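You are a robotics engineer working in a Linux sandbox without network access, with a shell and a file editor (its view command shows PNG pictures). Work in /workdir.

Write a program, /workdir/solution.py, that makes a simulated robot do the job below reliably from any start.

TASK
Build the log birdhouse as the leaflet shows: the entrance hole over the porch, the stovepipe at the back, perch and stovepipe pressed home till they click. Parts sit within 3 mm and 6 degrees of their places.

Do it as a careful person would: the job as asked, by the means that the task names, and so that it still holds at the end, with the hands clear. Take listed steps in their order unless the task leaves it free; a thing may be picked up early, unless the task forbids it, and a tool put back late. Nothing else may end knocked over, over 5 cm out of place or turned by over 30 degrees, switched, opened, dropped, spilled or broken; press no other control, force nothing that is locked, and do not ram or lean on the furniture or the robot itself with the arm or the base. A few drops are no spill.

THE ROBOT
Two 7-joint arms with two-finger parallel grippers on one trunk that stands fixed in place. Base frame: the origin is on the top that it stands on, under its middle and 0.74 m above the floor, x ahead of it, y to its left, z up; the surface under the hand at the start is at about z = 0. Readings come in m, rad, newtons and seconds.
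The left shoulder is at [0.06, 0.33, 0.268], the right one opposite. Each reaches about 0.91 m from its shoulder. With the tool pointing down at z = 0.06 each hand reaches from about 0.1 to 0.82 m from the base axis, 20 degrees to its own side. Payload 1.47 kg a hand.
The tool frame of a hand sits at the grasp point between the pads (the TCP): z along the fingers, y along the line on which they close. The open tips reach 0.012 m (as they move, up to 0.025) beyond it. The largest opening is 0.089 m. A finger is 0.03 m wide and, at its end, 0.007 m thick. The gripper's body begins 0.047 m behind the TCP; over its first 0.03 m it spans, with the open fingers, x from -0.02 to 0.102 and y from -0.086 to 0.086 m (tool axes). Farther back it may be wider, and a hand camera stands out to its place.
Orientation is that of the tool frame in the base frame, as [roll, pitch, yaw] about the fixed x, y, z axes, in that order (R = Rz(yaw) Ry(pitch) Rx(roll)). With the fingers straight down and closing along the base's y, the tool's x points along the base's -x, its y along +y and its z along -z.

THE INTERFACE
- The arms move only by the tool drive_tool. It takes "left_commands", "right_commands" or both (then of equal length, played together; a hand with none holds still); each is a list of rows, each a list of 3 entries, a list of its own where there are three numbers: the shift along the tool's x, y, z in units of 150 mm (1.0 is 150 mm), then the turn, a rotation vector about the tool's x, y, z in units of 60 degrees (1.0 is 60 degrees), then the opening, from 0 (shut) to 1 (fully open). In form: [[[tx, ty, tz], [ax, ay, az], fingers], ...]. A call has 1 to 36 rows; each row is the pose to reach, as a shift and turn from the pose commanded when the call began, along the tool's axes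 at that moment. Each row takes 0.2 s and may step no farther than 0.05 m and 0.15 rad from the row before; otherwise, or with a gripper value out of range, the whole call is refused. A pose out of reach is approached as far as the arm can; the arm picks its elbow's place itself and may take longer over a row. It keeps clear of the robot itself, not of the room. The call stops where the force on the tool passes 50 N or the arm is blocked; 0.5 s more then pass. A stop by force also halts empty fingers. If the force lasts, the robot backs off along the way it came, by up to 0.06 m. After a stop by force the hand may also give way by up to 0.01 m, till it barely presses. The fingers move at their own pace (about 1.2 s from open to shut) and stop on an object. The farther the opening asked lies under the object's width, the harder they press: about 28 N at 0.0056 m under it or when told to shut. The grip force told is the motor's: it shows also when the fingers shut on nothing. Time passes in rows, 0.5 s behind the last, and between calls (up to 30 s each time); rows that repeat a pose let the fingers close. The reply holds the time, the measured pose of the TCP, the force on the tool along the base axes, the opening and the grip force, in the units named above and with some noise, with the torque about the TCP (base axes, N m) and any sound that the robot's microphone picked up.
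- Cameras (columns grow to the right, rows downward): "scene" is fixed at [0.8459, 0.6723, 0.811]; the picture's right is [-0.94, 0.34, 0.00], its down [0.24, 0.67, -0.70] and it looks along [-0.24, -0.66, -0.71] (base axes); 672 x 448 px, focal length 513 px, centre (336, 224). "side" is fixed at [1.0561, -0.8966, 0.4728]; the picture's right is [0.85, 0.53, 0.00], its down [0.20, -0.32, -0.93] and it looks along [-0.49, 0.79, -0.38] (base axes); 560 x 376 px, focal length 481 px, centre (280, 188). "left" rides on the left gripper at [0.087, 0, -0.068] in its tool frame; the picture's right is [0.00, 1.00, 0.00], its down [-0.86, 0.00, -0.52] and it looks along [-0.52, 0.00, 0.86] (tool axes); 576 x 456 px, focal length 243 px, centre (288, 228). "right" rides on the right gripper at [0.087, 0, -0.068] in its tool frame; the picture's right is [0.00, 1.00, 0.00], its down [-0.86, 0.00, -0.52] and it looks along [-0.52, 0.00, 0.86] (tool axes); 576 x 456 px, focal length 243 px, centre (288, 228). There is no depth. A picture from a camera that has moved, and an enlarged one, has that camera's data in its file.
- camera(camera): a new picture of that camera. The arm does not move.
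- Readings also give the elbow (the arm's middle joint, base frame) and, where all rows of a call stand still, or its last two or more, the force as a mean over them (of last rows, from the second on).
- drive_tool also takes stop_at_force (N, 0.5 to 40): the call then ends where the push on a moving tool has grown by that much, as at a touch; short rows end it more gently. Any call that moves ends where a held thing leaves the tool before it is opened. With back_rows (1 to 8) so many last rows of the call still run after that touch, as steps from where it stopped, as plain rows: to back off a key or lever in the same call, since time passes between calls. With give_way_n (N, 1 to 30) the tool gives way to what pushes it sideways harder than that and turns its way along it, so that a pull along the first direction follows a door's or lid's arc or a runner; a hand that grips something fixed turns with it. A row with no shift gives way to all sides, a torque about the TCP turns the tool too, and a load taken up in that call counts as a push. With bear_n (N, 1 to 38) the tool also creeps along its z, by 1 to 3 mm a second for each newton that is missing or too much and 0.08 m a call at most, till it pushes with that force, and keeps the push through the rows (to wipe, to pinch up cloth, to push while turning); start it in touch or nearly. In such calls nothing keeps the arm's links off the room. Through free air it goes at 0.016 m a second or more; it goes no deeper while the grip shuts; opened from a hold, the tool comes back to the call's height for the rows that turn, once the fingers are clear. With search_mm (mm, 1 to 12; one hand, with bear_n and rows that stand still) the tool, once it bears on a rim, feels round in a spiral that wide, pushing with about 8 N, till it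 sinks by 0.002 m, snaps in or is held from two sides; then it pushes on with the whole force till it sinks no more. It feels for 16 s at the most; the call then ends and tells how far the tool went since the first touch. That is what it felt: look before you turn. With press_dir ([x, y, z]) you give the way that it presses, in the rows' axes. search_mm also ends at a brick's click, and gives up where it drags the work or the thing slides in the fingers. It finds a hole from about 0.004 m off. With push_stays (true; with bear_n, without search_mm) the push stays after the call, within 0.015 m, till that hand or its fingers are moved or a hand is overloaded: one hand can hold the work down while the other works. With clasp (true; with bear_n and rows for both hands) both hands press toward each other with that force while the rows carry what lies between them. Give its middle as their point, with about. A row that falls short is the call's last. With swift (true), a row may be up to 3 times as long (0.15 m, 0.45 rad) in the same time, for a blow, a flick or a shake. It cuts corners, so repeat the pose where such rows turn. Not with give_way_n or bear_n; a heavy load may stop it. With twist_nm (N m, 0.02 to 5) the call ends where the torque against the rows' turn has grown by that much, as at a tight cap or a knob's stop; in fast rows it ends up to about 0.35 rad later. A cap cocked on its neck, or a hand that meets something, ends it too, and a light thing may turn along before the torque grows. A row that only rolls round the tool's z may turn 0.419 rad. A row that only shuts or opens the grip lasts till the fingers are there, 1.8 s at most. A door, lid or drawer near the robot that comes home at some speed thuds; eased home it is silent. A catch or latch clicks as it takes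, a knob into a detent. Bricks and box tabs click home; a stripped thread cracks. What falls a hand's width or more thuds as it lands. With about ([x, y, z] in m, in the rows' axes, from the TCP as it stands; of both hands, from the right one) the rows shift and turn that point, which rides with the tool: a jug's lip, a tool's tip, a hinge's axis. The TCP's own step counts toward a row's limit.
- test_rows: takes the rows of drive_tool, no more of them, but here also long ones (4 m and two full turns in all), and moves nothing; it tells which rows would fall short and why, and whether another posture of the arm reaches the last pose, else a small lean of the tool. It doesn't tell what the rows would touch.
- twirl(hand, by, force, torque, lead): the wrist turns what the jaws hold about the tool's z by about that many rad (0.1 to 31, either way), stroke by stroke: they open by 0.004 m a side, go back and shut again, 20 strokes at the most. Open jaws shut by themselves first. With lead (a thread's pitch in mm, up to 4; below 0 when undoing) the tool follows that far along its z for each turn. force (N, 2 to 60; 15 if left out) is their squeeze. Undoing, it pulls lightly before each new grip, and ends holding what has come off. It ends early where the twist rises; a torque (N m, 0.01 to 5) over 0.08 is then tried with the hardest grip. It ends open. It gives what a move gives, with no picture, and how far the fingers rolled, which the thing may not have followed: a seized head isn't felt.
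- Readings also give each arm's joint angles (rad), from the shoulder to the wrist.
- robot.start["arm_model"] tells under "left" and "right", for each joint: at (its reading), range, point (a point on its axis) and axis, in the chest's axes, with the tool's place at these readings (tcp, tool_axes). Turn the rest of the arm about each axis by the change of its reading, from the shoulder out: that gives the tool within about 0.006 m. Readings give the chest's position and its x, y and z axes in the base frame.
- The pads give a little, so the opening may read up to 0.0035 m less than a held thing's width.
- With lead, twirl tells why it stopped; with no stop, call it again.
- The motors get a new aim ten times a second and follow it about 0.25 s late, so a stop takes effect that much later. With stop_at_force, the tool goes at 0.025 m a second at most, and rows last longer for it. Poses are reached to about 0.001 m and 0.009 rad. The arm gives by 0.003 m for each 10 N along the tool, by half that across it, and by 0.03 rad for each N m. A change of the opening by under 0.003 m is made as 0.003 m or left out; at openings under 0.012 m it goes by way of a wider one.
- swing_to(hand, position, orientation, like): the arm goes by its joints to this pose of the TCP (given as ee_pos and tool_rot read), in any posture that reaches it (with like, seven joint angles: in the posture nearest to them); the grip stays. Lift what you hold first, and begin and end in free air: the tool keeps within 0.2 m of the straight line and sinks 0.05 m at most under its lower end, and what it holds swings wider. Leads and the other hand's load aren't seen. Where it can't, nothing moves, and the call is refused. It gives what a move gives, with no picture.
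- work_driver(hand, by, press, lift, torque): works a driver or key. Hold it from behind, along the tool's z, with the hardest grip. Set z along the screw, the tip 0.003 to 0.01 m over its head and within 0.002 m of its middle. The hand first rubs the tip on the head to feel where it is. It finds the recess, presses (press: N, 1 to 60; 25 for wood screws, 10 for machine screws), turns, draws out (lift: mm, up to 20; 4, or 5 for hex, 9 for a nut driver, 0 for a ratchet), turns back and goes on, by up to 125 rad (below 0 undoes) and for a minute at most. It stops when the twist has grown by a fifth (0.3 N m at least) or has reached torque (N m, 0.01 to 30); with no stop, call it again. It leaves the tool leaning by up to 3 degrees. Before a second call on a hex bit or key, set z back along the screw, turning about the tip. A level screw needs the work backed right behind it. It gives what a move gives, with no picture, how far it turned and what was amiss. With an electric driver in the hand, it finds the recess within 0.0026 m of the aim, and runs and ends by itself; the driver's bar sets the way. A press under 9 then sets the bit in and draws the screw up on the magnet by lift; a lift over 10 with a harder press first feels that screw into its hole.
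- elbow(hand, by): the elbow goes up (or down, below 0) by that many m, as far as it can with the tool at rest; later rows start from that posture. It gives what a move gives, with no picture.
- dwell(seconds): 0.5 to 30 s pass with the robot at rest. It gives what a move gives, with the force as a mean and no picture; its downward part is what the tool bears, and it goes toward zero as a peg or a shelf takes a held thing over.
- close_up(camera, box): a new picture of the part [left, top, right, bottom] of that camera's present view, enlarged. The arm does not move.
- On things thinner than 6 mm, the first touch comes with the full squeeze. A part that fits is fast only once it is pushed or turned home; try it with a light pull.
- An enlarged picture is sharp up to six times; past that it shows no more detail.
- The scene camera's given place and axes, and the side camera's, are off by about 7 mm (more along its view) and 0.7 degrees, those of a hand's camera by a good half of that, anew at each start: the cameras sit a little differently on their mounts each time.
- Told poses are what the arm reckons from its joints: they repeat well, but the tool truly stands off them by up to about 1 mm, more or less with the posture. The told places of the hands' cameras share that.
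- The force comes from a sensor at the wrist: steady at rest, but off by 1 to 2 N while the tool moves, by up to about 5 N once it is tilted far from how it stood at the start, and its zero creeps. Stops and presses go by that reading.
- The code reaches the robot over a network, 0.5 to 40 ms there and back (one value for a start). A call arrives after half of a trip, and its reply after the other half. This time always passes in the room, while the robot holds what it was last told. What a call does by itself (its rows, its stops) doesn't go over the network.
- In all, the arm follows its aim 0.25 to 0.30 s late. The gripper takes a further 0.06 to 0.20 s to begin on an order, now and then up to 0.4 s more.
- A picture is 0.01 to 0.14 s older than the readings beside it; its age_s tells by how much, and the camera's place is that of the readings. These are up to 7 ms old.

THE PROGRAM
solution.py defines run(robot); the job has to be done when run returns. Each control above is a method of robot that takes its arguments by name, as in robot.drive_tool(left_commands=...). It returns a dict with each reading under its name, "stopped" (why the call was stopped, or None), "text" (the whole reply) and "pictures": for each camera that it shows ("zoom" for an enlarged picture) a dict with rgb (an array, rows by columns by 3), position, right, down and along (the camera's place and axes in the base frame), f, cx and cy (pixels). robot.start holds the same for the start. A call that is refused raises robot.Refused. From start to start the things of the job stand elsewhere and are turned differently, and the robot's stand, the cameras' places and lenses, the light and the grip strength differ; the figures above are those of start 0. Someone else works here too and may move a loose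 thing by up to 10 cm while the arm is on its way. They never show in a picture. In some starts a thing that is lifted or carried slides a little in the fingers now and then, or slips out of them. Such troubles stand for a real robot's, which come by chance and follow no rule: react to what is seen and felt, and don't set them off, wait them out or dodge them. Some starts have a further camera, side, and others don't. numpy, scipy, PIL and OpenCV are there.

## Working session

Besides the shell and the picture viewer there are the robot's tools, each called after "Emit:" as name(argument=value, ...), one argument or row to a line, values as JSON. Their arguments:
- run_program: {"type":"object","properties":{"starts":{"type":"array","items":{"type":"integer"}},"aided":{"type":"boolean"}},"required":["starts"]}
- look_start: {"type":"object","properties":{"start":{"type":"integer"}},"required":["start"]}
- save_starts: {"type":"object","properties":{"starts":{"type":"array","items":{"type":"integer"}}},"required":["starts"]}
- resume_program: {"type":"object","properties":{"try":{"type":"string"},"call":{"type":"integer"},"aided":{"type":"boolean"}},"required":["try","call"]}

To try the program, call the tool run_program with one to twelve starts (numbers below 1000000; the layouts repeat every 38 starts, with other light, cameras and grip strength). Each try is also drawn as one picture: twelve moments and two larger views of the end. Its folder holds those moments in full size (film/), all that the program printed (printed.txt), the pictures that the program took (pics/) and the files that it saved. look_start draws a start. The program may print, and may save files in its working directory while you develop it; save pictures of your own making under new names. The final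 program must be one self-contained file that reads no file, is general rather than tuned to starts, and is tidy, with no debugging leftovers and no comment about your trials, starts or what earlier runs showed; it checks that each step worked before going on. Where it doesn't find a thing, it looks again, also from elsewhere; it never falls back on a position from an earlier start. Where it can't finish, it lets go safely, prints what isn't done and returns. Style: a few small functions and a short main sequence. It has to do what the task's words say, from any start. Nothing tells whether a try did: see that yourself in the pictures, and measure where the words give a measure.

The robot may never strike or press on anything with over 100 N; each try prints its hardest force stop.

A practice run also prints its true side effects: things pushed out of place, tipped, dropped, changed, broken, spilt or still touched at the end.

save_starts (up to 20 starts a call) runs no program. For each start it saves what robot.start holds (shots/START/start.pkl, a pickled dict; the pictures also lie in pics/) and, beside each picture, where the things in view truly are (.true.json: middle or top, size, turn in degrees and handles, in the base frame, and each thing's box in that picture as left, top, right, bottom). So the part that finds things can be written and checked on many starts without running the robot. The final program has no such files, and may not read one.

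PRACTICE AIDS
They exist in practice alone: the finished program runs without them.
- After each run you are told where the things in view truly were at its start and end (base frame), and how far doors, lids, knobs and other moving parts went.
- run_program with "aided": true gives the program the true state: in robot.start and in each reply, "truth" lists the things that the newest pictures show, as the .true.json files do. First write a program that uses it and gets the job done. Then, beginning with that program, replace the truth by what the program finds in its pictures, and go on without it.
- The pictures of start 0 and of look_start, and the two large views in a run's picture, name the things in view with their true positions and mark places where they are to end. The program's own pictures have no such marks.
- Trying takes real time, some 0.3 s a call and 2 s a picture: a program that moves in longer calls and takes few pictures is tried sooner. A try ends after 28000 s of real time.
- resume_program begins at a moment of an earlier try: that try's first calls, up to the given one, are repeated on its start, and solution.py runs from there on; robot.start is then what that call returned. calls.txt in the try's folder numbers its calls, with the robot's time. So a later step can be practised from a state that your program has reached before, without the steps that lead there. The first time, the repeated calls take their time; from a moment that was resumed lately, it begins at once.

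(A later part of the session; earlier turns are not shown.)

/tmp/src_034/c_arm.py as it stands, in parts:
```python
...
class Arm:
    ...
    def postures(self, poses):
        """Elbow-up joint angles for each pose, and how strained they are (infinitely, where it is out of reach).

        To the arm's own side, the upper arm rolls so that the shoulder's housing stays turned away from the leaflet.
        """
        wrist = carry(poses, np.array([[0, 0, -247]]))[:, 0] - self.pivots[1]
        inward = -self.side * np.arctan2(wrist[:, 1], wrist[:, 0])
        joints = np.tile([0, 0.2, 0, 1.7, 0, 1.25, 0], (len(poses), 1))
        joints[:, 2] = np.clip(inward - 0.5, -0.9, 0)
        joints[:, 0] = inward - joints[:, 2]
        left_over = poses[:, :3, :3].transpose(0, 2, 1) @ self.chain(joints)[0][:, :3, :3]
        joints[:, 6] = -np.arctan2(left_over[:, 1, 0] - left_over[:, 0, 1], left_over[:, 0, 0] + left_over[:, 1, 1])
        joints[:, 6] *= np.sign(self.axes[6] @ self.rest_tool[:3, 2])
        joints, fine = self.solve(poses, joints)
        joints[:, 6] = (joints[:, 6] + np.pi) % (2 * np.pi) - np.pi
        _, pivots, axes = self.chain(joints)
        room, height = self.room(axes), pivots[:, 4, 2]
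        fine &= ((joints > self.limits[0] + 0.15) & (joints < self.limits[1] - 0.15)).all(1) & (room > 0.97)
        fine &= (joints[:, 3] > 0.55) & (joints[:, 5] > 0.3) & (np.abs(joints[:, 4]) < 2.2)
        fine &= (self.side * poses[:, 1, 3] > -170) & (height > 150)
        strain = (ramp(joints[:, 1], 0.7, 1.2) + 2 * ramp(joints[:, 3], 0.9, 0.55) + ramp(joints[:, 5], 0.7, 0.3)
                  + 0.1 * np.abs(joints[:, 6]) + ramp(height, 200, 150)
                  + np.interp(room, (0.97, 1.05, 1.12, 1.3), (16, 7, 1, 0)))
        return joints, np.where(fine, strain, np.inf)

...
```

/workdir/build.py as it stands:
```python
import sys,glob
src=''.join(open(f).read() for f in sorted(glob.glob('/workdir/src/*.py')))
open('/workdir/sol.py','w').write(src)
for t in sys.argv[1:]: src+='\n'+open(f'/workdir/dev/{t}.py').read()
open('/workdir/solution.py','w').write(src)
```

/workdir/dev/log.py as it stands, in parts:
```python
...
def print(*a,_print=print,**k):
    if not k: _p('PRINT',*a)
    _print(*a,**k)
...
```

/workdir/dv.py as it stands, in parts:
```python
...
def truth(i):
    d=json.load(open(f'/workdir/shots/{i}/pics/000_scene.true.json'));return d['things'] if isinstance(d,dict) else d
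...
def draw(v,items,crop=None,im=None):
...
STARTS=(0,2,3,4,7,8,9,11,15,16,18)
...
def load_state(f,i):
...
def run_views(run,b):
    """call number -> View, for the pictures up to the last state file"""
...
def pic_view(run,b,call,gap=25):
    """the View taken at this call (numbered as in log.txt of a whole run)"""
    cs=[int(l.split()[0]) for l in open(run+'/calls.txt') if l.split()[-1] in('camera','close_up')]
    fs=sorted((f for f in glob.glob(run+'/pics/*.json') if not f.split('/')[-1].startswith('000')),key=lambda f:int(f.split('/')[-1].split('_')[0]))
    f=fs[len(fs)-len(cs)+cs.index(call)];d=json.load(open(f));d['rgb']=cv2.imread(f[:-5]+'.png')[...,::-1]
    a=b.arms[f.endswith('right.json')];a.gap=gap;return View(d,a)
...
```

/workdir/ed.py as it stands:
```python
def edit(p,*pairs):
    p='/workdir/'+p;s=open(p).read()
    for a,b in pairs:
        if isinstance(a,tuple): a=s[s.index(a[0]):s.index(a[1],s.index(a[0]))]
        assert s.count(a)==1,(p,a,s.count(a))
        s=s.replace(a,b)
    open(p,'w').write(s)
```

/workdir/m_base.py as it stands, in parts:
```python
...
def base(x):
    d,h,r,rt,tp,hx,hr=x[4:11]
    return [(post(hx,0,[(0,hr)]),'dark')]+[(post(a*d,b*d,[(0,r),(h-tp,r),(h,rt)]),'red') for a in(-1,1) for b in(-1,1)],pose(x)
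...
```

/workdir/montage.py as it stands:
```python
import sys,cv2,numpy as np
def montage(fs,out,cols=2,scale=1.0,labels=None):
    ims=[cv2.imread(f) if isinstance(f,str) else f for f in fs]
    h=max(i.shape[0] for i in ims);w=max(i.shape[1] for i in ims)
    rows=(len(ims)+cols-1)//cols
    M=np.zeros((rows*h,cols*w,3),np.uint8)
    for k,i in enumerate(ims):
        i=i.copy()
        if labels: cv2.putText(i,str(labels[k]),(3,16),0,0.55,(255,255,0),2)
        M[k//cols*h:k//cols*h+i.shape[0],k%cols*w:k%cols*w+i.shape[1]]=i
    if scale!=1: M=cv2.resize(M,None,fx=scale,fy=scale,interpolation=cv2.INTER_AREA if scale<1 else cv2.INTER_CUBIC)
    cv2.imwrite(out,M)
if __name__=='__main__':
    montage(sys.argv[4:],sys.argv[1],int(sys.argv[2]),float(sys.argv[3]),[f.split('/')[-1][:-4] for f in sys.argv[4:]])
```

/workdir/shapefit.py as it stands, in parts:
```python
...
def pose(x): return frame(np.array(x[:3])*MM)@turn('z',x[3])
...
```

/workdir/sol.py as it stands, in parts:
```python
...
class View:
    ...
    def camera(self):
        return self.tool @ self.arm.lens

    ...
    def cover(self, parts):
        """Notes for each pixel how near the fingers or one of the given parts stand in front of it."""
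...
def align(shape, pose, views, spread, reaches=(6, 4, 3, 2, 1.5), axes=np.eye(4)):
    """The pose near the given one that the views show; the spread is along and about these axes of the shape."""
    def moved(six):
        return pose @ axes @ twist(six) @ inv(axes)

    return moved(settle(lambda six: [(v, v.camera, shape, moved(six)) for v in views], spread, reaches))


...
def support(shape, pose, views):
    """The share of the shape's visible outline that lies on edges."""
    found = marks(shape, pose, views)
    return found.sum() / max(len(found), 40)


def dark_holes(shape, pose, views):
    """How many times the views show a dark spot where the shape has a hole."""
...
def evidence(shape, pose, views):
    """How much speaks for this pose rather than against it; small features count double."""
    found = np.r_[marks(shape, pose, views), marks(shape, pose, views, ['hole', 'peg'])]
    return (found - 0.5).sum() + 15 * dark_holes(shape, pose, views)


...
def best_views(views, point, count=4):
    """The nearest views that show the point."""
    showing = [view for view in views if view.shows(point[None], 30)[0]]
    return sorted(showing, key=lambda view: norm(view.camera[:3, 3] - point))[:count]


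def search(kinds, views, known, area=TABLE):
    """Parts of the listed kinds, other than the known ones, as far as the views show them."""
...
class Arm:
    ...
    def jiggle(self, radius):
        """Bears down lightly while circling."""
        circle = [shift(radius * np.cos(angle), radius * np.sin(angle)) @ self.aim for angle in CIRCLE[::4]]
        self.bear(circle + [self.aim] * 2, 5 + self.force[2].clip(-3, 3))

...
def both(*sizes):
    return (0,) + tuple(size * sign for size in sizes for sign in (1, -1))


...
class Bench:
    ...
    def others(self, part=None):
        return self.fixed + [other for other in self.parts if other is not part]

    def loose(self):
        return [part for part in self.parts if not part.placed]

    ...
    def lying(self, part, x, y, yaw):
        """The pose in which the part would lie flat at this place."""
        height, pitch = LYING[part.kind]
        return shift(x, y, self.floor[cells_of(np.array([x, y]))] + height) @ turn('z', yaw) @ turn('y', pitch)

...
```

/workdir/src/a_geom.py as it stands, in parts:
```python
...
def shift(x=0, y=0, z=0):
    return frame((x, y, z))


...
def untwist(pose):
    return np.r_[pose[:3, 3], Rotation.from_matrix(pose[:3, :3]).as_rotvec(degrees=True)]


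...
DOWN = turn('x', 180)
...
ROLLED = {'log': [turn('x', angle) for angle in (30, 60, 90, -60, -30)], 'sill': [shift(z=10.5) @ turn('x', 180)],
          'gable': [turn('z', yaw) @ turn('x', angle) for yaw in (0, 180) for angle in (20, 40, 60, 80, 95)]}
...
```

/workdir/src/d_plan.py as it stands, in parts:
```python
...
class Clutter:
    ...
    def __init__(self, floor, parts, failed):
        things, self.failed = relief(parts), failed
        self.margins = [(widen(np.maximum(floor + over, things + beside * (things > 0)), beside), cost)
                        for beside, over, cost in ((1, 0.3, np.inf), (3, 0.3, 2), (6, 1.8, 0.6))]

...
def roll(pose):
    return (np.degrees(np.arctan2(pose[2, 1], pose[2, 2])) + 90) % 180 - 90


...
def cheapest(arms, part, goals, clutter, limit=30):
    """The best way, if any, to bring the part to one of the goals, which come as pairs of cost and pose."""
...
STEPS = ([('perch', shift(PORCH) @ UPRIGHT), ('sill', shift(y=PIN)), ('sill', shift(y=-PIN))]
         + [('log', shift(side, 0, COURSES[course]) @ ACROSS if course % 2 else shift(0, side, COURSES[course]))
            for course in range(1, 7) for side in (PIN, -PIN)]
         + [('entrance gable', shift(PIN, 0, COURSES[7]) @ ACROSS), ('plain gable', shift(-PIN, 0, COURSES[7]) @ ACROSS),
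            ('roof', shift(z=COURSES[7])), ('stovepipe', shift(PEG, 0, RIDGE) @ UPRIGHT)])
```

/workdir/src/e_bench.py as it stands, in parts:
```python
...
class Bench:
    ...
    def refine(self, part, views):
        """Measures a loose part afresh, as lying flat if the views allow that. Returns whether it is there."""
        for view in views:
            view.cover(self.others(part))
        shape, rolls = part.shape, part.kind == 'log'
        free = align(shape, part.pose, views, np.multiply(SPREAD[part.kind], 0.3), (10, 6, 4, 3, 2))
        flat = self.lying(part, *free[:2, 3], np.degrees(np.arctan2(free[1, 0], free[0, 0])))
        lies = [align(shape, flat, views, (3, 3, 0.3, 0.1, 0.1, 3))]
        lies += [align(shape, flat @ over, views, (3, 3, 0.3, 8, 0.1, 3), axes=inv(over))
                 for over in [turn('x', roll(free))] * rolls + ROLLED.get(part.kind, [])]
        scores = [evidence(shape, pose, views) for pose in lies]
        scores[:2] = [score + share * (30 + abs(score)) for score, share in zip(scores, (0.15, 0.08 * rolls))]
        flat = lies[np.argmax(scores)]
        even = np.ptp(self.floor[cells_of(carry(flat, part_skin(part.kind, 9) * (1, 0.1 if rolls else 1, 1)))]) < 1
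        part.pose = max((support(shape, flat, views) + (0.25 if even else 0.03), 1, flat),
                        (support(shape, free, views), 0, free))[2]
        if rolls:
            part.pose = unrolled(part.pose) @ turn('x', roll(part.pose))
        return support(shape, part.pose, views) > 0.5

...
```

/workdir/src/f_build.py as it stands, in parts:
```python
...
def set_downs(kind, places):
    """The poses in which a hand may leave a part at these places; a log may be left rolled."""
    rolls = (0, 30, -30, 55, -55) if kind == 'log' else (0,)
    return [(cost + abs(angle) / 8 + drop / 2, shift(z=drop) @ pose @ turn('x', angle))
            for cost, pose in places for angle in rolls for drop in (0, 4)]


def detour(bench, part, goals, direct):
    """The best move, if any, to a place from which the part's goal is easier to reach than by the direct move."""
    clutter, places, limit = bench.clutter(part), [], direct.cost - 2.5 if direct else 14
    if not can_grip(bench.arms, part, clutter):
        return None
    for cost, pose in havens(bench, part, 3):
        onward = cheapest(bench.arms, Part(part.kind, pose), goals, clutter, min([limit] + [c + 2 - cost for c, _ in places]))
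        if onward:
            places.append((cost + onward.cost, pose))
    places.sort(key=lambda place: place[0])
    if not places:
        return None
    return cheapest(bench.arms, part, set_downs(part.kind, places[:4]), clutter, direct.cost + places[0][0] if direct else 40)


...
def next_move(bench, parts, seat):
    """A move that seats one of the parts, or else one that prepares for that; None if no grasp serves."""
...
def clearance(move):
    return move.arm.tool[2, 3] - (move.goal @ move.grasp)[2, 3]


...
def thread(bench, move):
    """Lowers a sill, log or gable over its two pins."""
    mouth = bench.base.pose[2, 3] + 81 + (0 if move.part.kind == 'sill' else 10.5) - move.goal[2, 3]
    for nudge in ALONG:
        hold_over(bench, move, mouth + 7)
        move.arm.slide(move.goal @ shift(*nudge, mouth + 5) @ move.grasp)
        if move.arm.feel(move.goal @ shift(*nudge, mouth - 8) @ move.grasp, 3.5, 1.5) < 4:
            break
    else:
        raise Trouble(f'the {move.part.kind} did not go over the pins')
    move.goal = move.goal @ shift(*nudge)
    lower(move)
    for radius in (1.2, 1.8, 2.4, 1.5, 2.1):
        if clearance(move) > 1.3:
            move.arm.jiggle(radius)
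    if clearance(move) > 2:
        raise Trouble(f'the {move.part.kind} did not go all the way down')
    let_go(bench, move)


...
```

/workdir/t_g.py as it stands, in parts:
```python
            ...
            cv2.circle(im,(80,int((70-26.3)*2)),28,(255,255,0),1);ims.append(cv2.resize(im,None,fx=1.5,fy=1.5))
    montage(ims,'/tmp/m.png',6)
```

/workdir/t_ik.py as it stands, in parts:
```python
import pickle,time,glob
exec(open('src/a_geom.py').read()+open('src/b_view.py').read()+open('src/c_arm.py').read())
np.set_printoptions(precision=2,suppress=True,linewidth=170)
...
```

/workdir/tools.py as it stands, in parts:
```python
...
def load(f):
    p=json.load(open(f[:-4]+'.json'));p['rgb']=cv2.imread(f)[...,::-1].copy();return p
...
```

```bash
cd /workdir && python3 - <<'E'
from ed import edit
edit('src/d_plan.py',("in ((1, 0.3, np.inf), (3, 0.3, 2)","in ((1, -1.3, np.inf), (1, 0.3, 3), (3, 0.3, 2)"))
edit('src/c_arm.py',("(16, 7, 1, 0)","(24, 10, 1, 0)"))
edit('src/f_build.py',('''    if not places:
        return None
    return cheapest(bench.arms, part, set_downs(part.kind, places[:4]), clutter, direct.cost + places[0][0] if direct else 40)
''','''    for first in range(0, len(places), 4):
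        move = cheapest(bench.arms, part, set_downs(part.kind, places[first:first + 4]), clutter,
                        direct.cost + places[0][0] if direct else 45)
        if move or direct:
            return move
    return None
'''))
E
python3 build.py; cat > t_h.py <<'E'
from dv import *
def show(m): print(m and (m.part.kind,m.arm.name,round(m.cost,1),m.seat is not None,m.goal[:3,3],round(roll(m.goal)),untwist(m.grasp@DOWN)),flush=True)
for R,k in(('runs/034_start0',2),('runs/034_start9',2)):
    b=load_state(sorted(glob.glob(R+'/state*'))[k],int(R[-1]));P=[p for p in b.loose() if p.kind=='sill'][0]
    t=time.time();show(next_move(b,[P],b.base.pose@STEPS[2][1]))
def sc(b,P,vs):
    for v in vs: v.cover(b.others(P))
    flat=b.lying(P,*P.pose[:2,3],np.degrees(np.arctan2(P.pose[1,0],P.pose[0,0])));o=ROLLED['sill'][0]
    L=[align(P.shape,flat,vs,(3,3,.3,.1,.1,3)),align(P.shape,flat@o,vs,(3,3,.3,8,.1,3),axes=inv(o)),align(P.shape,flat@o,vs,(3,3,.3,.1,.1,3),axes=inv(o))]
    return ' '.join('%4.0f/%.2f/%.1f'%(evidence(P.shape,T,vs),support(P.shape,T,vs),dark_holes(P.shape,T,vs)) for T in L)
for R in sorted(glob.glob('runs/034*')+glob.glob('runs/022*')):
    f=sorted(glob.glob(R+'/state*'))[0];b=load_state(f,int(R.split('start')[1]));s=pickle.load(open(f,'rb'));cs=[int(l.split()[0]) for l in open(R+'/calls.txt') if l.split()[-1]=='camera']
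    V=[pic_view(R,b,c,x[3]) for c,x in zip(cs,s['views'])]
    for P in b.parts:
        if P.kind=='sill': print(R[5:],P.pose[:3,3],P.overturned,sc(b,P,best_views(V,P.pose[:3,3])))
R='runs/030_start15';b=load_state(R+'/state0172.pkl',15);V=run_views(R,b);P=b.parts[-2]
for ks in([76,79,85,88],[k for k in V if 90<k<120],[k for k in V if 120<k<146],[k for k in V if 146<k<173],[175]): print('upturned',sc(b,P,best_views([V[k] for k in ks],P.pose[:3,3])))
E
python3 t_h.py
```

```text
('sill', 'right', np.float64(23.0), False, array([650.  , -50.  ,  12.99]), 0, array([ -14.98,    2.42,   27.65,   60.93,   -7.31, -167.4 ]))
('sill', 'right', np.float64(10.3), False, array([480.  ,  90.  ,   8.99]), 0, array([-53.85,   0.  ,  28.26,  -0.  , -25.  ,  -0.  ]))
022_start15 [687.46  -0.27   9.01] False   30/0.60/0.0  147/0.79/1.5   -9/0.46/1.9
022_start15 [632.26  -0.34   8.96] False  256/0.78/6.9   87/0.66/1.6   83/0.66/1.5
022_start2 [633.08 -50.65   8.97] False  248/0.83/5.7  104/0.69/1.8   89/0.67/1.5
022_start2 [687.95 -50.74   8.98] False  -10/0.53/0.0  100/0.66/2.2    4/0.47/1.5
022_start3 [687.86  51.01   8.99] False   55/0.64/0.0  186/0.84/2.0   50/0.58/1.7
022_start3 [633.    51.16   8.91] False  314/0.86/7.4  137/0.71/3.0  117/0.67/2.8
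022_start4 [632.64 -50.07   9.02] False  246/0.79/6.4  104/0.70/1.7   94/0.68/1.5
022_start4 [703.62 -11.7   10.62] False   85/0.60/2.5  105/0.70/1.1   48/0.57/1.3
034_start0 [712.13   1.64   6.87] False   97/0.67/1.1  114/0.71/0.7   69/0.65/0.0
034_start0 [632.77 -50.24   8.97] False  228/0.74/6.3   54/0.62/0.7   49/0.61/0.7
034_start16 [634.02  49.16   9.01] False  325/0.89/7.5  148/0.76/2.4  121/0.71/2.2
034_start16 [681.14  49.11  19.08] True   77/0.67/0.0  136/0.74/1.9   95/0.64/1.7
034_start18 [ 692.8  -115.03    9.03] False  338/0.86/7.8  100/0.68/1.8  104/0.68/1.9
034_start18 [634.62 -49.24   9.  ] False  320/0.88/7.5  133/0.74/2.3  121/0.71/2.2
034_start9 [715.53  53.51   6.06] False  117/0.69/1.6  138/0.75/1.2  109/0.72/0.8
034_start9 [633.99 -49.11   8.97] False  271/0.76/7.6   87/0.65/1.7   73/0.62/1.6
upturned   59/0.59/2.5  210/0.97/4.7  212/0.97/4.7
upturned   49/0.58/1.8  134/0.76/4.0  121/0.72/4.0
upturned   58/0.59/2.1  194/0.78/6.0  209/0.80/6.0
upturned   39/0.49/2.7  134/0.80/3.2  133/0.79/3.2
upturned   20/0.52/1.0   94/0.90/2.0   94/0.90/2.0
```

```bash
cd /workdir && cat > t_h.py <<'E'
from dv import *
rows=[]
for R in('runs/022_start2','runs/034_start16'):
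    f=sorted(glob.glob(R+'/state*'))[0];b=load_state(f,int(R.split('start')[1]));s=pickle.load(open(f,'rb'));cs=[int(l.split()[0]) for l in open(R+'/calls.txt') if l.split()[-1]=='camera']
    V=[pic_view(R,b,c,x[3]) for c,x in zip(cs,s['views'])]
    P=max((p for p in b.parts if p.kind=='sill'),key=lambda p:p.pose[0,3]);vs=best_views(V,P.pose[:3,3])
    for v in vs: v.cover(b.others(P))
    flat=b.lying(P,*P.pose[:2,3],np.degrees(np.arctan2(P.pose[1,0],P.pose[0,0])))
    T=align(P.shape,flat,vs,(3,3,.3,.1,.1,3));print(T[:3,3],[V.index(v) for v in vs],[v.camera[:3,3] for v in vs])
    for dx in(-4,-2,0,2,4,6):
        U=align(P.shape,shift(dx)@flat,vs,(3,3,.3,.1,.1,3),(3,2,1.5));print(dx,U[:3,3],evidence(P.shape,U,vs))
    rows.append(np.hstack([draw(v,[(P.shape,T)],320) for v in vs]))
cv2.imwrite('/tmp/m.png',np.vstack(rows))
E
python3 t_h.py
```

```text
[687.95 -50.57   8.98] [3, 11, 1, 9] [array([ 489.98, -125.81,  250.86]), array([492.44,  30.31, 250.96]), array([485.04,  29.13, 251.64]), array([ 476.74, -132.77,  251.32])]
-4 [685.2  -50.27   8.99] 158.67518165707588
-2 [687.94 -50.3    9.01] -14.74517410248518
0 [687.97 -50.29   8.99] -16.252651259303093
2 [688.   -50.25   8.97] -16.28403601422906
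4 [688.04 -50.31   8.95] -17.85993855446577
6 [694.37 -50.22   9.01] -238.87337017804384
[689.07  48.84   9.11] [9, 11, 1, 0] [array([488.16, -28.46, 249.12]), array([484.87, 124.78, 248.62]), array([486.9 , 129.15, 252.53]), array([489.51,  75.14, 267.42])]
-4 [679.14  48.71   9.07] -202.81827648729086
-2 [679.21  48.73   9.05] -199.98738111928105
0 [679.46  48.76   9.04] -197.20861721411347
2 [685.96  48.83   9.06] 291.5639724060893
4 [685.98  48.83   9.05] 291.11545749753714
6 [689.15  48.83   9.06] 73.21221423149109
```

View /tmp/m.png

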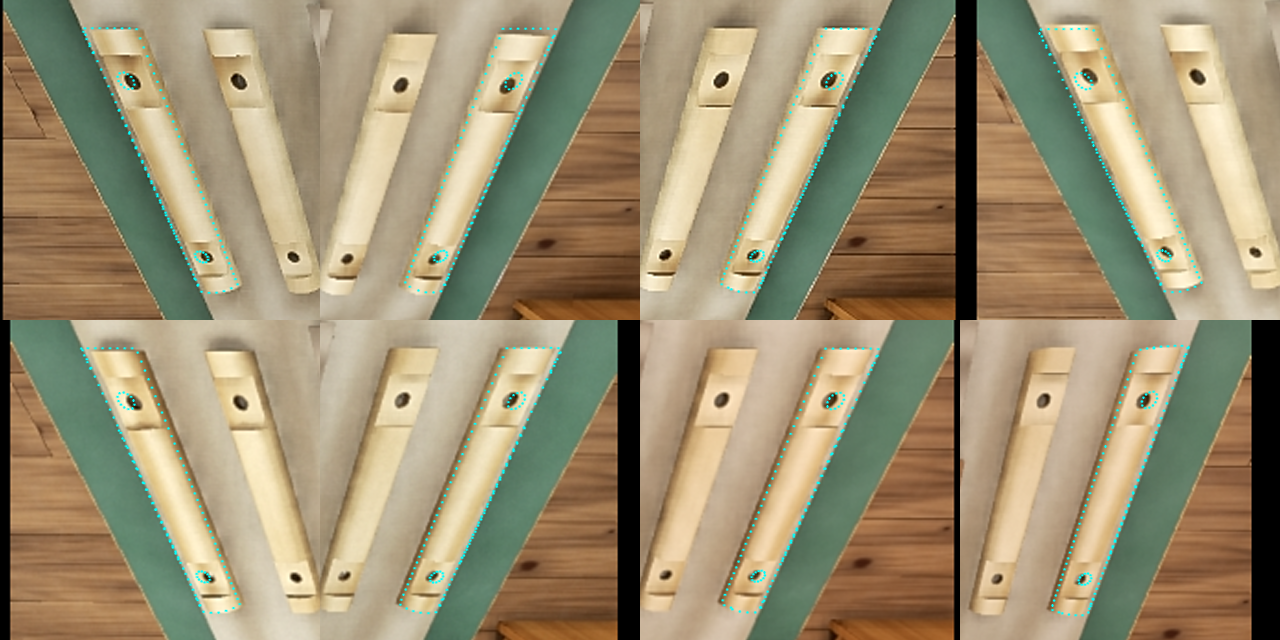

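```bash
cd /workdir && python3 - <<'E'
from ed import edit
edit('src/e_bench.py',('''        lies = [align(shape, flat, views, (3, 3, 0.3, 0.1, 0.1, 3))]
''','''        tries = [(0, (6, 4, 3, 2, 1.5))] + [(y, (3, 2, 1.5)) for y in both(3, 6)]
        lies = [max((align(shape, flat @ shift(y=y), views, (3, 3, 0.3, 0.1, 0.1, 3), reaches) for y, reaches in tries),
                    key=lambda pose: evidence(shape, pose, views))]
'''))
E
python3 build.py; (python3 t_f.py 0 2 3 4 7 > /tmp/a.txt 2>&1 &) ; python3 t_f.py 8 9 11 15 16 18 > /tmp/b.txt 2>&1; sleep 5; cat /tmp/a.txt /tmp/b.txt; cat > t_h.py <<'E'
from dv import *
for i in STARTS:
    b=load_state(f'v/state{i}.pkl',i);out=[]
    for t in truth(i):
        c=np.array(t['centre'])*1000;k='gable' if 'gable' in t['name'] else 'sill' if 'sill' in t['name'] else 'log'
        off={'gable':29.1,'sill':5.25,'log':0}[k]
        d=min(((p.pose@shift(z=off))[:3,3]-c for p in b.parts if p.kind==k),key=norm)
        if norm(d)>2: out.append((k,c,d))
    print(i,out)
E
python3 t_h.py | sed 's/array//g'
```

```text
0 64s [] [('pe', 28, 247, 16, -108), ('st', 196, 180, 15, 102)] [0, 0, 0, 0, 0, 0, 0, 0, 0, 0, 0, -3, 12, 0]
2 58s [] [('pe', 136, 125, 16, 7), ('st', 131, 189, 15, -130)] [0, 0, 0, 0, 0, 0, 0, 0, 0, 0, 0, 12, 0, 0]
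3 58s [] [('pe', 108, 175, 16, 42), ('st', 194, 353, 15, 167)] [0, 0, 0, 0, 0, 0, 0, 0, 0, -2, 0, 36, 0, 0]
4 61s [] [('pe', 143, 192, 16, 119), ('st', 115, 394, 15, -16)] [0, 0, 0, 0, 0, 0, 0, 0, 0, 0, 0, 0, 0, 9]
7 57s [] [('pe', 169, 144, 16, 118), ('st', 157, 127, 15, 167)] [0, 0, 0, 0, 0, 0, 0, -1, 0, 0, 0, 0, 0, 0]
8 65s [] [('pe', 149, 128, 16, -48), ('st', 121, 127, 15, -65)] [0, 0, 0, 0, 0, 0, 0, 0, 0, 0, 0, 0, 0, 0]
9 58s [] [('pe', 83, 341, 16, -15), ('st', 159, 404, 15, -61)] [0, 0, 0, 0, 0, 0, 0, 0, 0, 0, 0, 0, 8, 0]
11 59s [] [('pe', 151, 168, 16, -151), ('st', 165, 151, 15, 35)] [0, 0, 0, 0, 0, 0, 0, 0, 0, 0, 0, 0, 0, 0]
15 55s [] [('pe', 150, 177, 16, -171), ('st', 197, 250, 15, -138)] [0, 0, 0, 0, 0, 0, 0, 0, 0, 0, 0, 0, 0, 0]
16 52s [] [('pe', 133, 302, 16, 109), ('st', 169, 112, 15, 51)] [0, 0, 0, 0, 0, 0, -3, 0, 0, 4, 0, 0, 0, 0]
18 44s [] [('pe', 177, 94, 16, 112), ('st', 107, 196, 15, 44)] [0, 0, 0, 0, 0, 0, 0, 0, 0, 0, 1, -89, 0, 0]
0 [('log', ([ 404., -446.,   20.]), ([-0.06, -0.58, -1.96]))]
2 []
3 [('log', ([ 454., -150.,   20.]), ([-0.27,  2.05, -0.53])), ('log', ([ 400., -150.,   20.]), ([ 0.06,  2.23, -0.41]))]
4 [('log', ([ 743., -491.,   11.]), ([-1.98,  0.89, -0.32])), ('gable', ([637., 303.,  49.]), ([-0.84, -1.81, -0.28])), ('gable', ([417., 169.,  49.]), ([-1.08, -0.21, -2.24]))]
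7 [('log', ([ 697., -159.,   20.]), ([-0.61,  0.73, -1.96]))]
8 []
9 []
11 []
15 [('sill', ([686.,   0.,  14.]), ([-2.08, -0.14,  0.22]))]
16 [('log', ([ 690., -348.,   20.]), ([ 0.85, -0.42, -1.86])), ('gable', ([418., 211.,  49.]), ([ 0.93, -1.27, -1.93]))]
18 [('log', ([ 689., -511.,   18.]), ([ 2.15,  0.49, -1.11])), ('log', ([ 554., -225.,   20.]), ([ 1.6 ,  1.35, -0.45])), ('log', ([ 508., -250.,   20.]), ([ 1.96,  1.32, -0.49])), ('log', ([ 454., -250.,   20.]), ([ 1.51,  1.7 , -0.42])), ('log', ([ 454., -420.,   20.]), ([ 1.94,  0.3 , -0.36])), ('log', ([ 400., -250.,   20.]), ([ 1.88,  1.45, -0.22])), ('log', ([ 400., -420.,   20.]), ([ 2.55,  0.34, -0.43]))]
```

```bash
cd /workdir && cat > cl.py <<'E'
import re,sys
for R in sys.argv[1:]:
    out=[];step=None;last=None;j=0
    for l in open(R+'/log.txt'):
        if 'STEP' in l or 'END' in l:
            if step and last is not None and step not in('perch','stovepipe'): out.append('%s%.1f%s'%(step[0],last-2.5,'j'*j)+seat)
            step=l.split()[-1];last=None;j=0;seat=''
        m=re.search(r'feel \(4, 1\) short \S+ \[\s*\S+\s+\S+\s+(\S+?)\s*\]',l)
        if m: last=float(m[1])
        if ' press (' in l: j+=1
        m=re.search(r' seat \[\s*\S+\s+\S+\s+(\S+)',l)
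        if m: seat='(%s)'%m[1]
    print(R[5:],' '.join(out))
E
python3 cl.py runs/034* runs/022*; sed -n '/^ 499/,/^ 528/p' runs/034_start0/log.txt | cut -c1-170
```

```text
034_start0 s0.5(-0.3) s0.5(0.3) l-0.5(-0.4) l-0.8(0.1) l-0.4(0.1) l-0.8(-0.) l0.1(-0.2) l-0.2(-0.1) l-0.6(0.2) l0.2(0.3) l-0.1(-0.) l-0.1(0.1) l-0.1(0.4) l0.2(0.6) g6.2jjjjj(0.4) g1.3jjjjj(-0.1) r1.3(-0.6)
034_start16 s-0.1(-0.5) s-0.2(-0.8) l-0.7(-0.4) l-1.1(-0.2) l-0.8(-0.1) l-0.6(-0.5) l0.3(-0.5) l4.6j(0.5) l0.9(0.7) l-0.4(0.7) l3.9j(-0.1) l-0.4(0.2) l0.2(0.2) l-0.3(0.8) g-1.4(-0.2) g1.5j(-0.4) r0.7(-0.7)
034_start18 s0.1(-0.5) s0.1(-0.4) l-0.5(-0.2) l-0.6(0.3) l3.9jjj(-0.1) l-1.0(-0.3) l5.2j(0.) l-0.6(-0.1) l-0.4(-0.1) l-0.5(-0.1) l-0.1(0.2) l-0.5(-0.4) l-0.2(-0.2)
034_start9 s-0.2(0.) s0.2(-0.) l-0.8(-0.2) l-0.7(-0.2) l-0.4(0.) l-0.6(-0.5) l4.3j(-0.3) l0.3(0.1) l-0.3(-0.3) l-0.7(-0.1) l-0.5(0.2) l-0.7(-0.3) l4.0j(-0.5) l-0.2(-0.) g0.9(0.2) g1.3(-0.) r0.5(-0.8)
022_start15 s-0.5(-1.4) s-0.3jjj(-0.5) l-0.4(-0.) l-1.4(-0.4) l-0.4(-0.) l4.1jjj(-0.4) l0.1(-0.) l0.5(-0.4) l-0.8(-0.3) l-0.1(0.3) l-0.2(0.2) l0.3(0.5) l4.6j(0.1) l-0.6(-0.5) g0.7(0.1) g1.6j(-0.1) r0.8(-0.3)
022_start2 s0.4(0.1) s0.1(-0.4) l4.2jjj(-0.3) l-0.4(-0.2) l0.1(-0.1) l0.7(0.4) l3.4jj(-0.4) l-0.1(-0.3) l0.0(0.2) l-0.2(0.2) l-0.1(0.) l0.1(0.4) l-0.2(0.4) l0.2(0.6) g-0.6(0.1) g3.8jjj(0.4) r1.0(-0.3)
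022_start3 s-0.3(-0.) s0.1(0.2) l-0.7(-0.4) l-0.7(-0.4) l-0.3(0.1) l-1.9(-0.3) l-0.2(-0.3) l0.5(0.4) l4.0jjj(-0.6) l-0.3(-0.2) l4.6j(-0.1) l0.0(-0.4) l-0.5(-0.3) l-3.0(-0.8) g3.0jj(-0.) g1.0(0.1) r1.0(-0.2)
022_start4 s-0.5(-1.1) s-0.3(-0.7) l-0.7(0.2) l-0.5(-0.) l4.7jjj(0.9) l-0.9(-0.2) l0.7(0.3) l4.0j(-0.) l4.5j(-0.2) l-0.5(-0.2) l4.9j(0.7) l-0.2(0.7) l0.1(0.4) l0.0(-0.2) g0.4(0.1) g4.7jjj(-0.5) r1.0(-0.5)
 499  703s  refine gable True sup 0.67 [ 0.2 -0.5  0.  -0.   0.  -0. ] z 19.5 roll 0
 499  703s  rim 0.05 [565.5  87.7]
 499  703s FETCH gable left w10 cost 0.4 at [408.5  77.7  17.8] to [512.6 -50.8  96.8] tilt 0/0 G [ 0.   0.  60.8] open 20 real 901
 502  707s  refine gable True sup 0.97 [ 0.5 -0.5  2.   0.  -0.   0. ] z 19.8 roll -0
 504  708s  refine gable True sup 0.96 [ 0.  -0.1 -0.   0.   0.   0. ] z 19.7 roll 0
 505  710s  feel (6,) short 0.0 [ 0.5  0.1 -0.2] F [ 0.  -0.4  0. ]
 506  712s  feel (4, 1) short 0.0 [ 0.5 -0.1  0.9] F [-0.1 -0.6  0.2]
 509  715s  inhand None gap 10.1 sup 0.97 slip [-0.8  0.  -0.1 -0.   0.5  0. ] vs goal [-128.2 -102.7  -64.7    0.     0.2  111.5]
 509  715s  fetched None gap 10.1 q3 0.00
 513  720s   bed [ 0.  -0.1] 12 0.24
 513  720s  inhand None gap 10.1 sup 0.90 slip [ 0.1 -0.   0.1 -0.1 -0.2  0. ] vs goal [-0.1 -0.7 25.3  0.1 -0.1  0.1]
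 515  721s   bed [-0.   0.1] 11 0.23
 515  721s  inhand None gap 10.1 sup 0.91 slip [ 0.  -0.   0.  -0.  -0.1  0. ] vs goal [ 0.1 -0.1 21.2 -0.4 -0.1  0.1]
 518  726s  feel (3.5, 1.5) short 0.0 [0.2 0.1 0. ] F [ 0.  -0.5 -0.3]
 519  727s  feel (8,) short 0.0 [ 0.3 -0.1  0. ] F [ 0.  -0.4 -0.1]
 520  728s  feel (4, 1) short 8.7 [ 0.5 -0.2  8.7] F [-0.2 -0.2 -0.5]
 521  731s  press (1.2,) None [513.6 -51.4 159.8] [-0.7 -0.1  4.2]
 522  734s  press (1.8,) None [513.8 -51.7 159.7] [-1.7  0.9  7.1]
 523  736s  press (2.4,) None [514.2 -52.7 159.5] [ 0.  -1.5  6.2]
 524  739s  press (1.5,) None [514.2 -52.3 159.5] [-0.2 -0.2  6.5]
 525  742s  press (2.1,) None [514.2 -51.9 159.5] [-0.1 -0.4  6.6]
 528  744s  seat [-0.4 -1.8  0.4  0.1  0.1  0. ] sup 0.86
```

```bash
cd /workdir && python3 - <<'E'
from ed import edit
edit('src/f_build.py',('''    for radius in (1.2, 1.8, 2.4, 1.5, 2.1):
        if clearance(move) > 1.3:
            move.arm.jiggle(radius)
    if clearance(move) > 2:
''','''    slack = 2.3 if move.part.kind == 'gable' else 1.3
    for radius in (1.2, 1.8, 2.4, 1.5, 2.1):
        if clearance(move) > slack:
            move.arm.jiggle(radius)
    if clearance(move) > slack + 0.8:
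'''))
E
sed -n '/STEP perch/,/STEP sill/p' runs/034_start16/log.txt | cut -c1-180 | head -30; grep -B3 -A3 REFUSED runs/034_start0/log.txt | cut -c1-180;  grep -n "^7[5-9] " runs/034_start16/calls.txt
```

```text
  67   84s STEP perch
  67   84s FETCH perch left w14 cost 0.9 at [598.8 351.4  16.8] to [566.   49.   20.1] tilt 32/55 G [33.   0.  20.9] open 24 real 187
  73  121s  refine perch True sup 1.00 [ 0.2 -0.5  0.1 -0.  -0.   0.1] z 16.9 roll -0
  75  123s  refine perch True sup 0.96 [ 1.2  0.  -0.1  0.   0.   0.1] z 16.9 roll -0
  76  125s  feel (6,) short 0.0 [-0.9 -0.1 -0.8] F [-0.1 -0.5 -0.5]
  77  126s  feel (4, 1) short 0.0 [-0.3  0.1  0.1] F [-0.1  0.2 -0.2]
  79  129s  inhand the perch is not in the fingers gap 0.0 sup 0.96 slip [ 0.  0.  0.  0. -0. -0.] vs goal [  -3.   -20.   305.  -113.4   27.9 -108.1]
  79  129s  fetched the perch is not in the fingers gap 0.0 q3 -0.77
  79  129s PRINT perch: the perch is not in the fingers
  79  129s LOSE perch [598.8 352.9  28.9]
  88  138s FOUND; missing [] [('pe', 602, 350, 17, 0)]
  88  138s FETCH perch left w14 cost 2.1 at [601.6 350.   16.9] to [566.   49.   20.1] tilt 42/45 G [37.  0. 20.] open 24 real 221
  91  144s  refine perch True sup 1.00 [-0.2 -0.1  0.  -0.  -0.  -0.2] z 16.9 roll 0
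  93  145s  refine perch True sup 0.98 [-0.4  0.1 -0.6 -0.   0.2 -0. ] z 16.3 roll 0
  94  147s  feel (6,) short 0.0 [ 0.4 -0.3  0.6] F [-0.1 -0.1 -0.1]
  95  149s  feel (4, 1) short 0.0 [ 0.3 -0.1  0.6] F [ 0.3 -0.2  0.4]
  98  152s  inhand None gap 15.2 sup 0.90 slip [-1.4  0.2 -0.2  0.   1.1  0.1] vs goal [   8.7 -117.6  277.   -99.6   44.   -96.8]
  98  152s  fetched None gap 15.2 q3 -0.75
 102  159s   bed [-0.5 -0.9] 128 1.00
 102  159s  inhand None gap 15.2 sup 0.90 slip [ 0.4  0.1 -0.  -0.   0.   0. ] vs goal [89.1  0.9  0.3  0.1  0.  -0.1]
 104  161s   bed [-0.5 -0.9] 245 0.97
 104  161s  inhand None gap 15.2 sup 0.82 slip [ 0. -0.  0. -0. -0. -0.] vs goal [13.7 -0.3 -0.5  0.  -0.3  0. ]
 107  166s  feel (6, 1) short 0.0 [-0.  -0.1 -0. ] F [ 0.3 -0.7 -1. ]
 114  179s  feel (4, 1) short 6.5 [ 0.5 -0.5  6.5] F [-0.1  0.5  0.3]
 115  180s  press (10,) None [567.6  47.9 117.5] [-1.5  0.6 10.7]
 116  182s    !! heard snap
 116  182s  press (15,) None [567.1  48.5 116.3] [-1.5  1.1 13.3]
 117  183s STEP sill
  75  126s  feel (4, 1) short 0.0 [-0.1  0.6  0.9] F [ 0.4  0.1 -0.2]
  78  129s  inhand None gap 14.8 sup 0.97 slip [-1.   0.1 -1.2  0.   0.6  0.1] vs goal [   8.2   29.1 -255.8  113.8   26.4  109.7]
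  78  129s  fetched None gap 14.8 q3 0.03
  80  131s    stop: REFUSED swing_to it found no way there; nothing moved
  84  139s   bed [-0.2  0.3] 106 0.95
  84  139s  inhand None gap 14.8 sup 0.94 slip [ 0.2  0.  -0.4  0.  -0.3  0. ] vs goal [104.2  -0.3  -0.4  -0.3  -0.2  -0. ]
  86  140s   bed [0. 0.] 191 0.91
75:75 122.6 s camera
76:76 124.6 s drive_tool
77:77 125.9 s drive_tool
78:78 127.3 s drive_tool
79:79 128.8 s drive_tool
```

View /workdir/runs/034_start16/film.png

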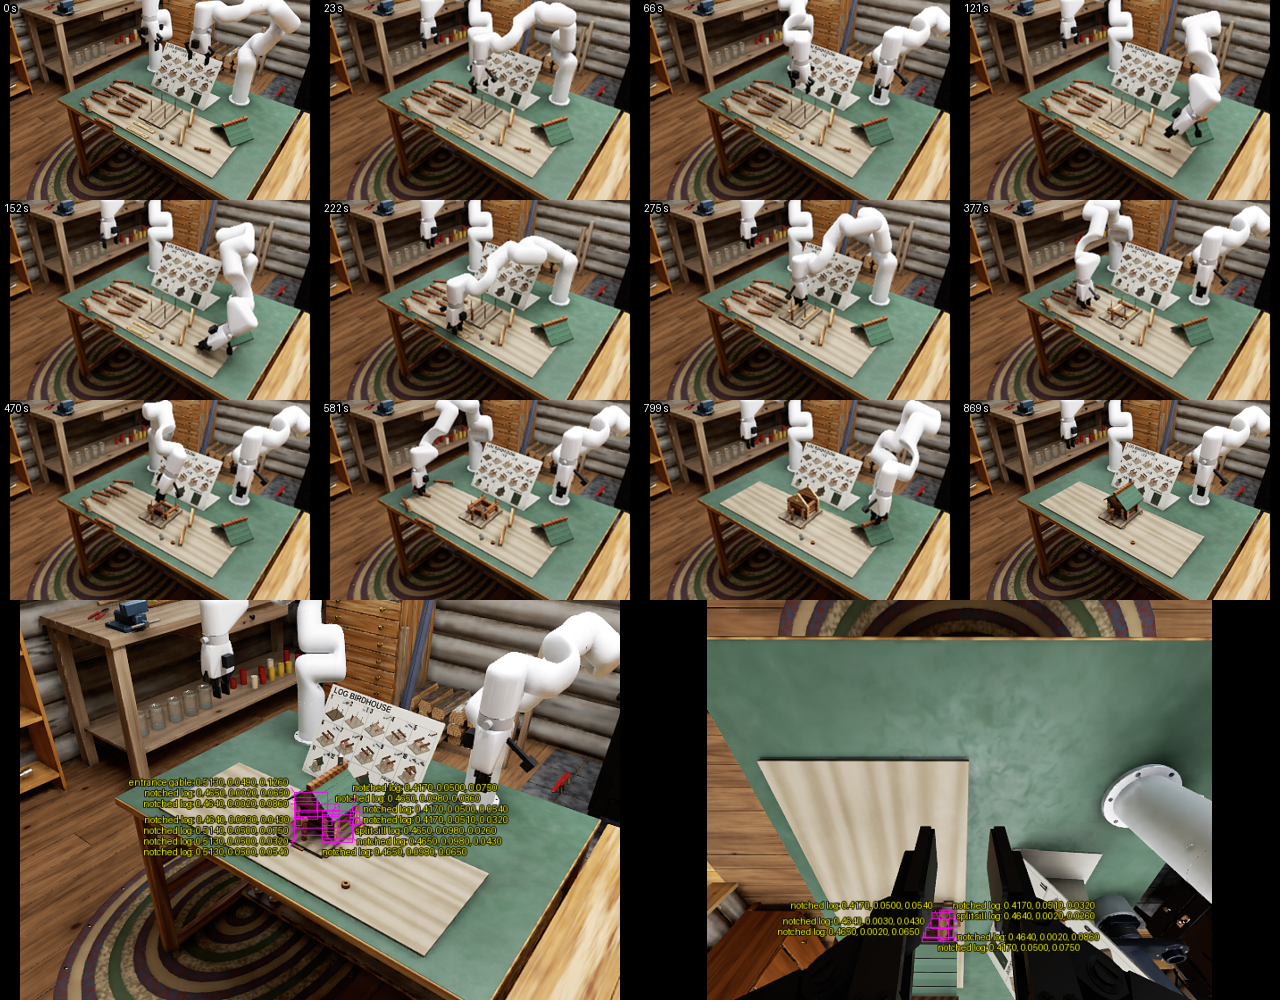

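```bash
cd /workdir && python3 build.py log && rm -rf /tmp/src_035 && cp -r src /tmp/src_035
```

```text
(no output)
```

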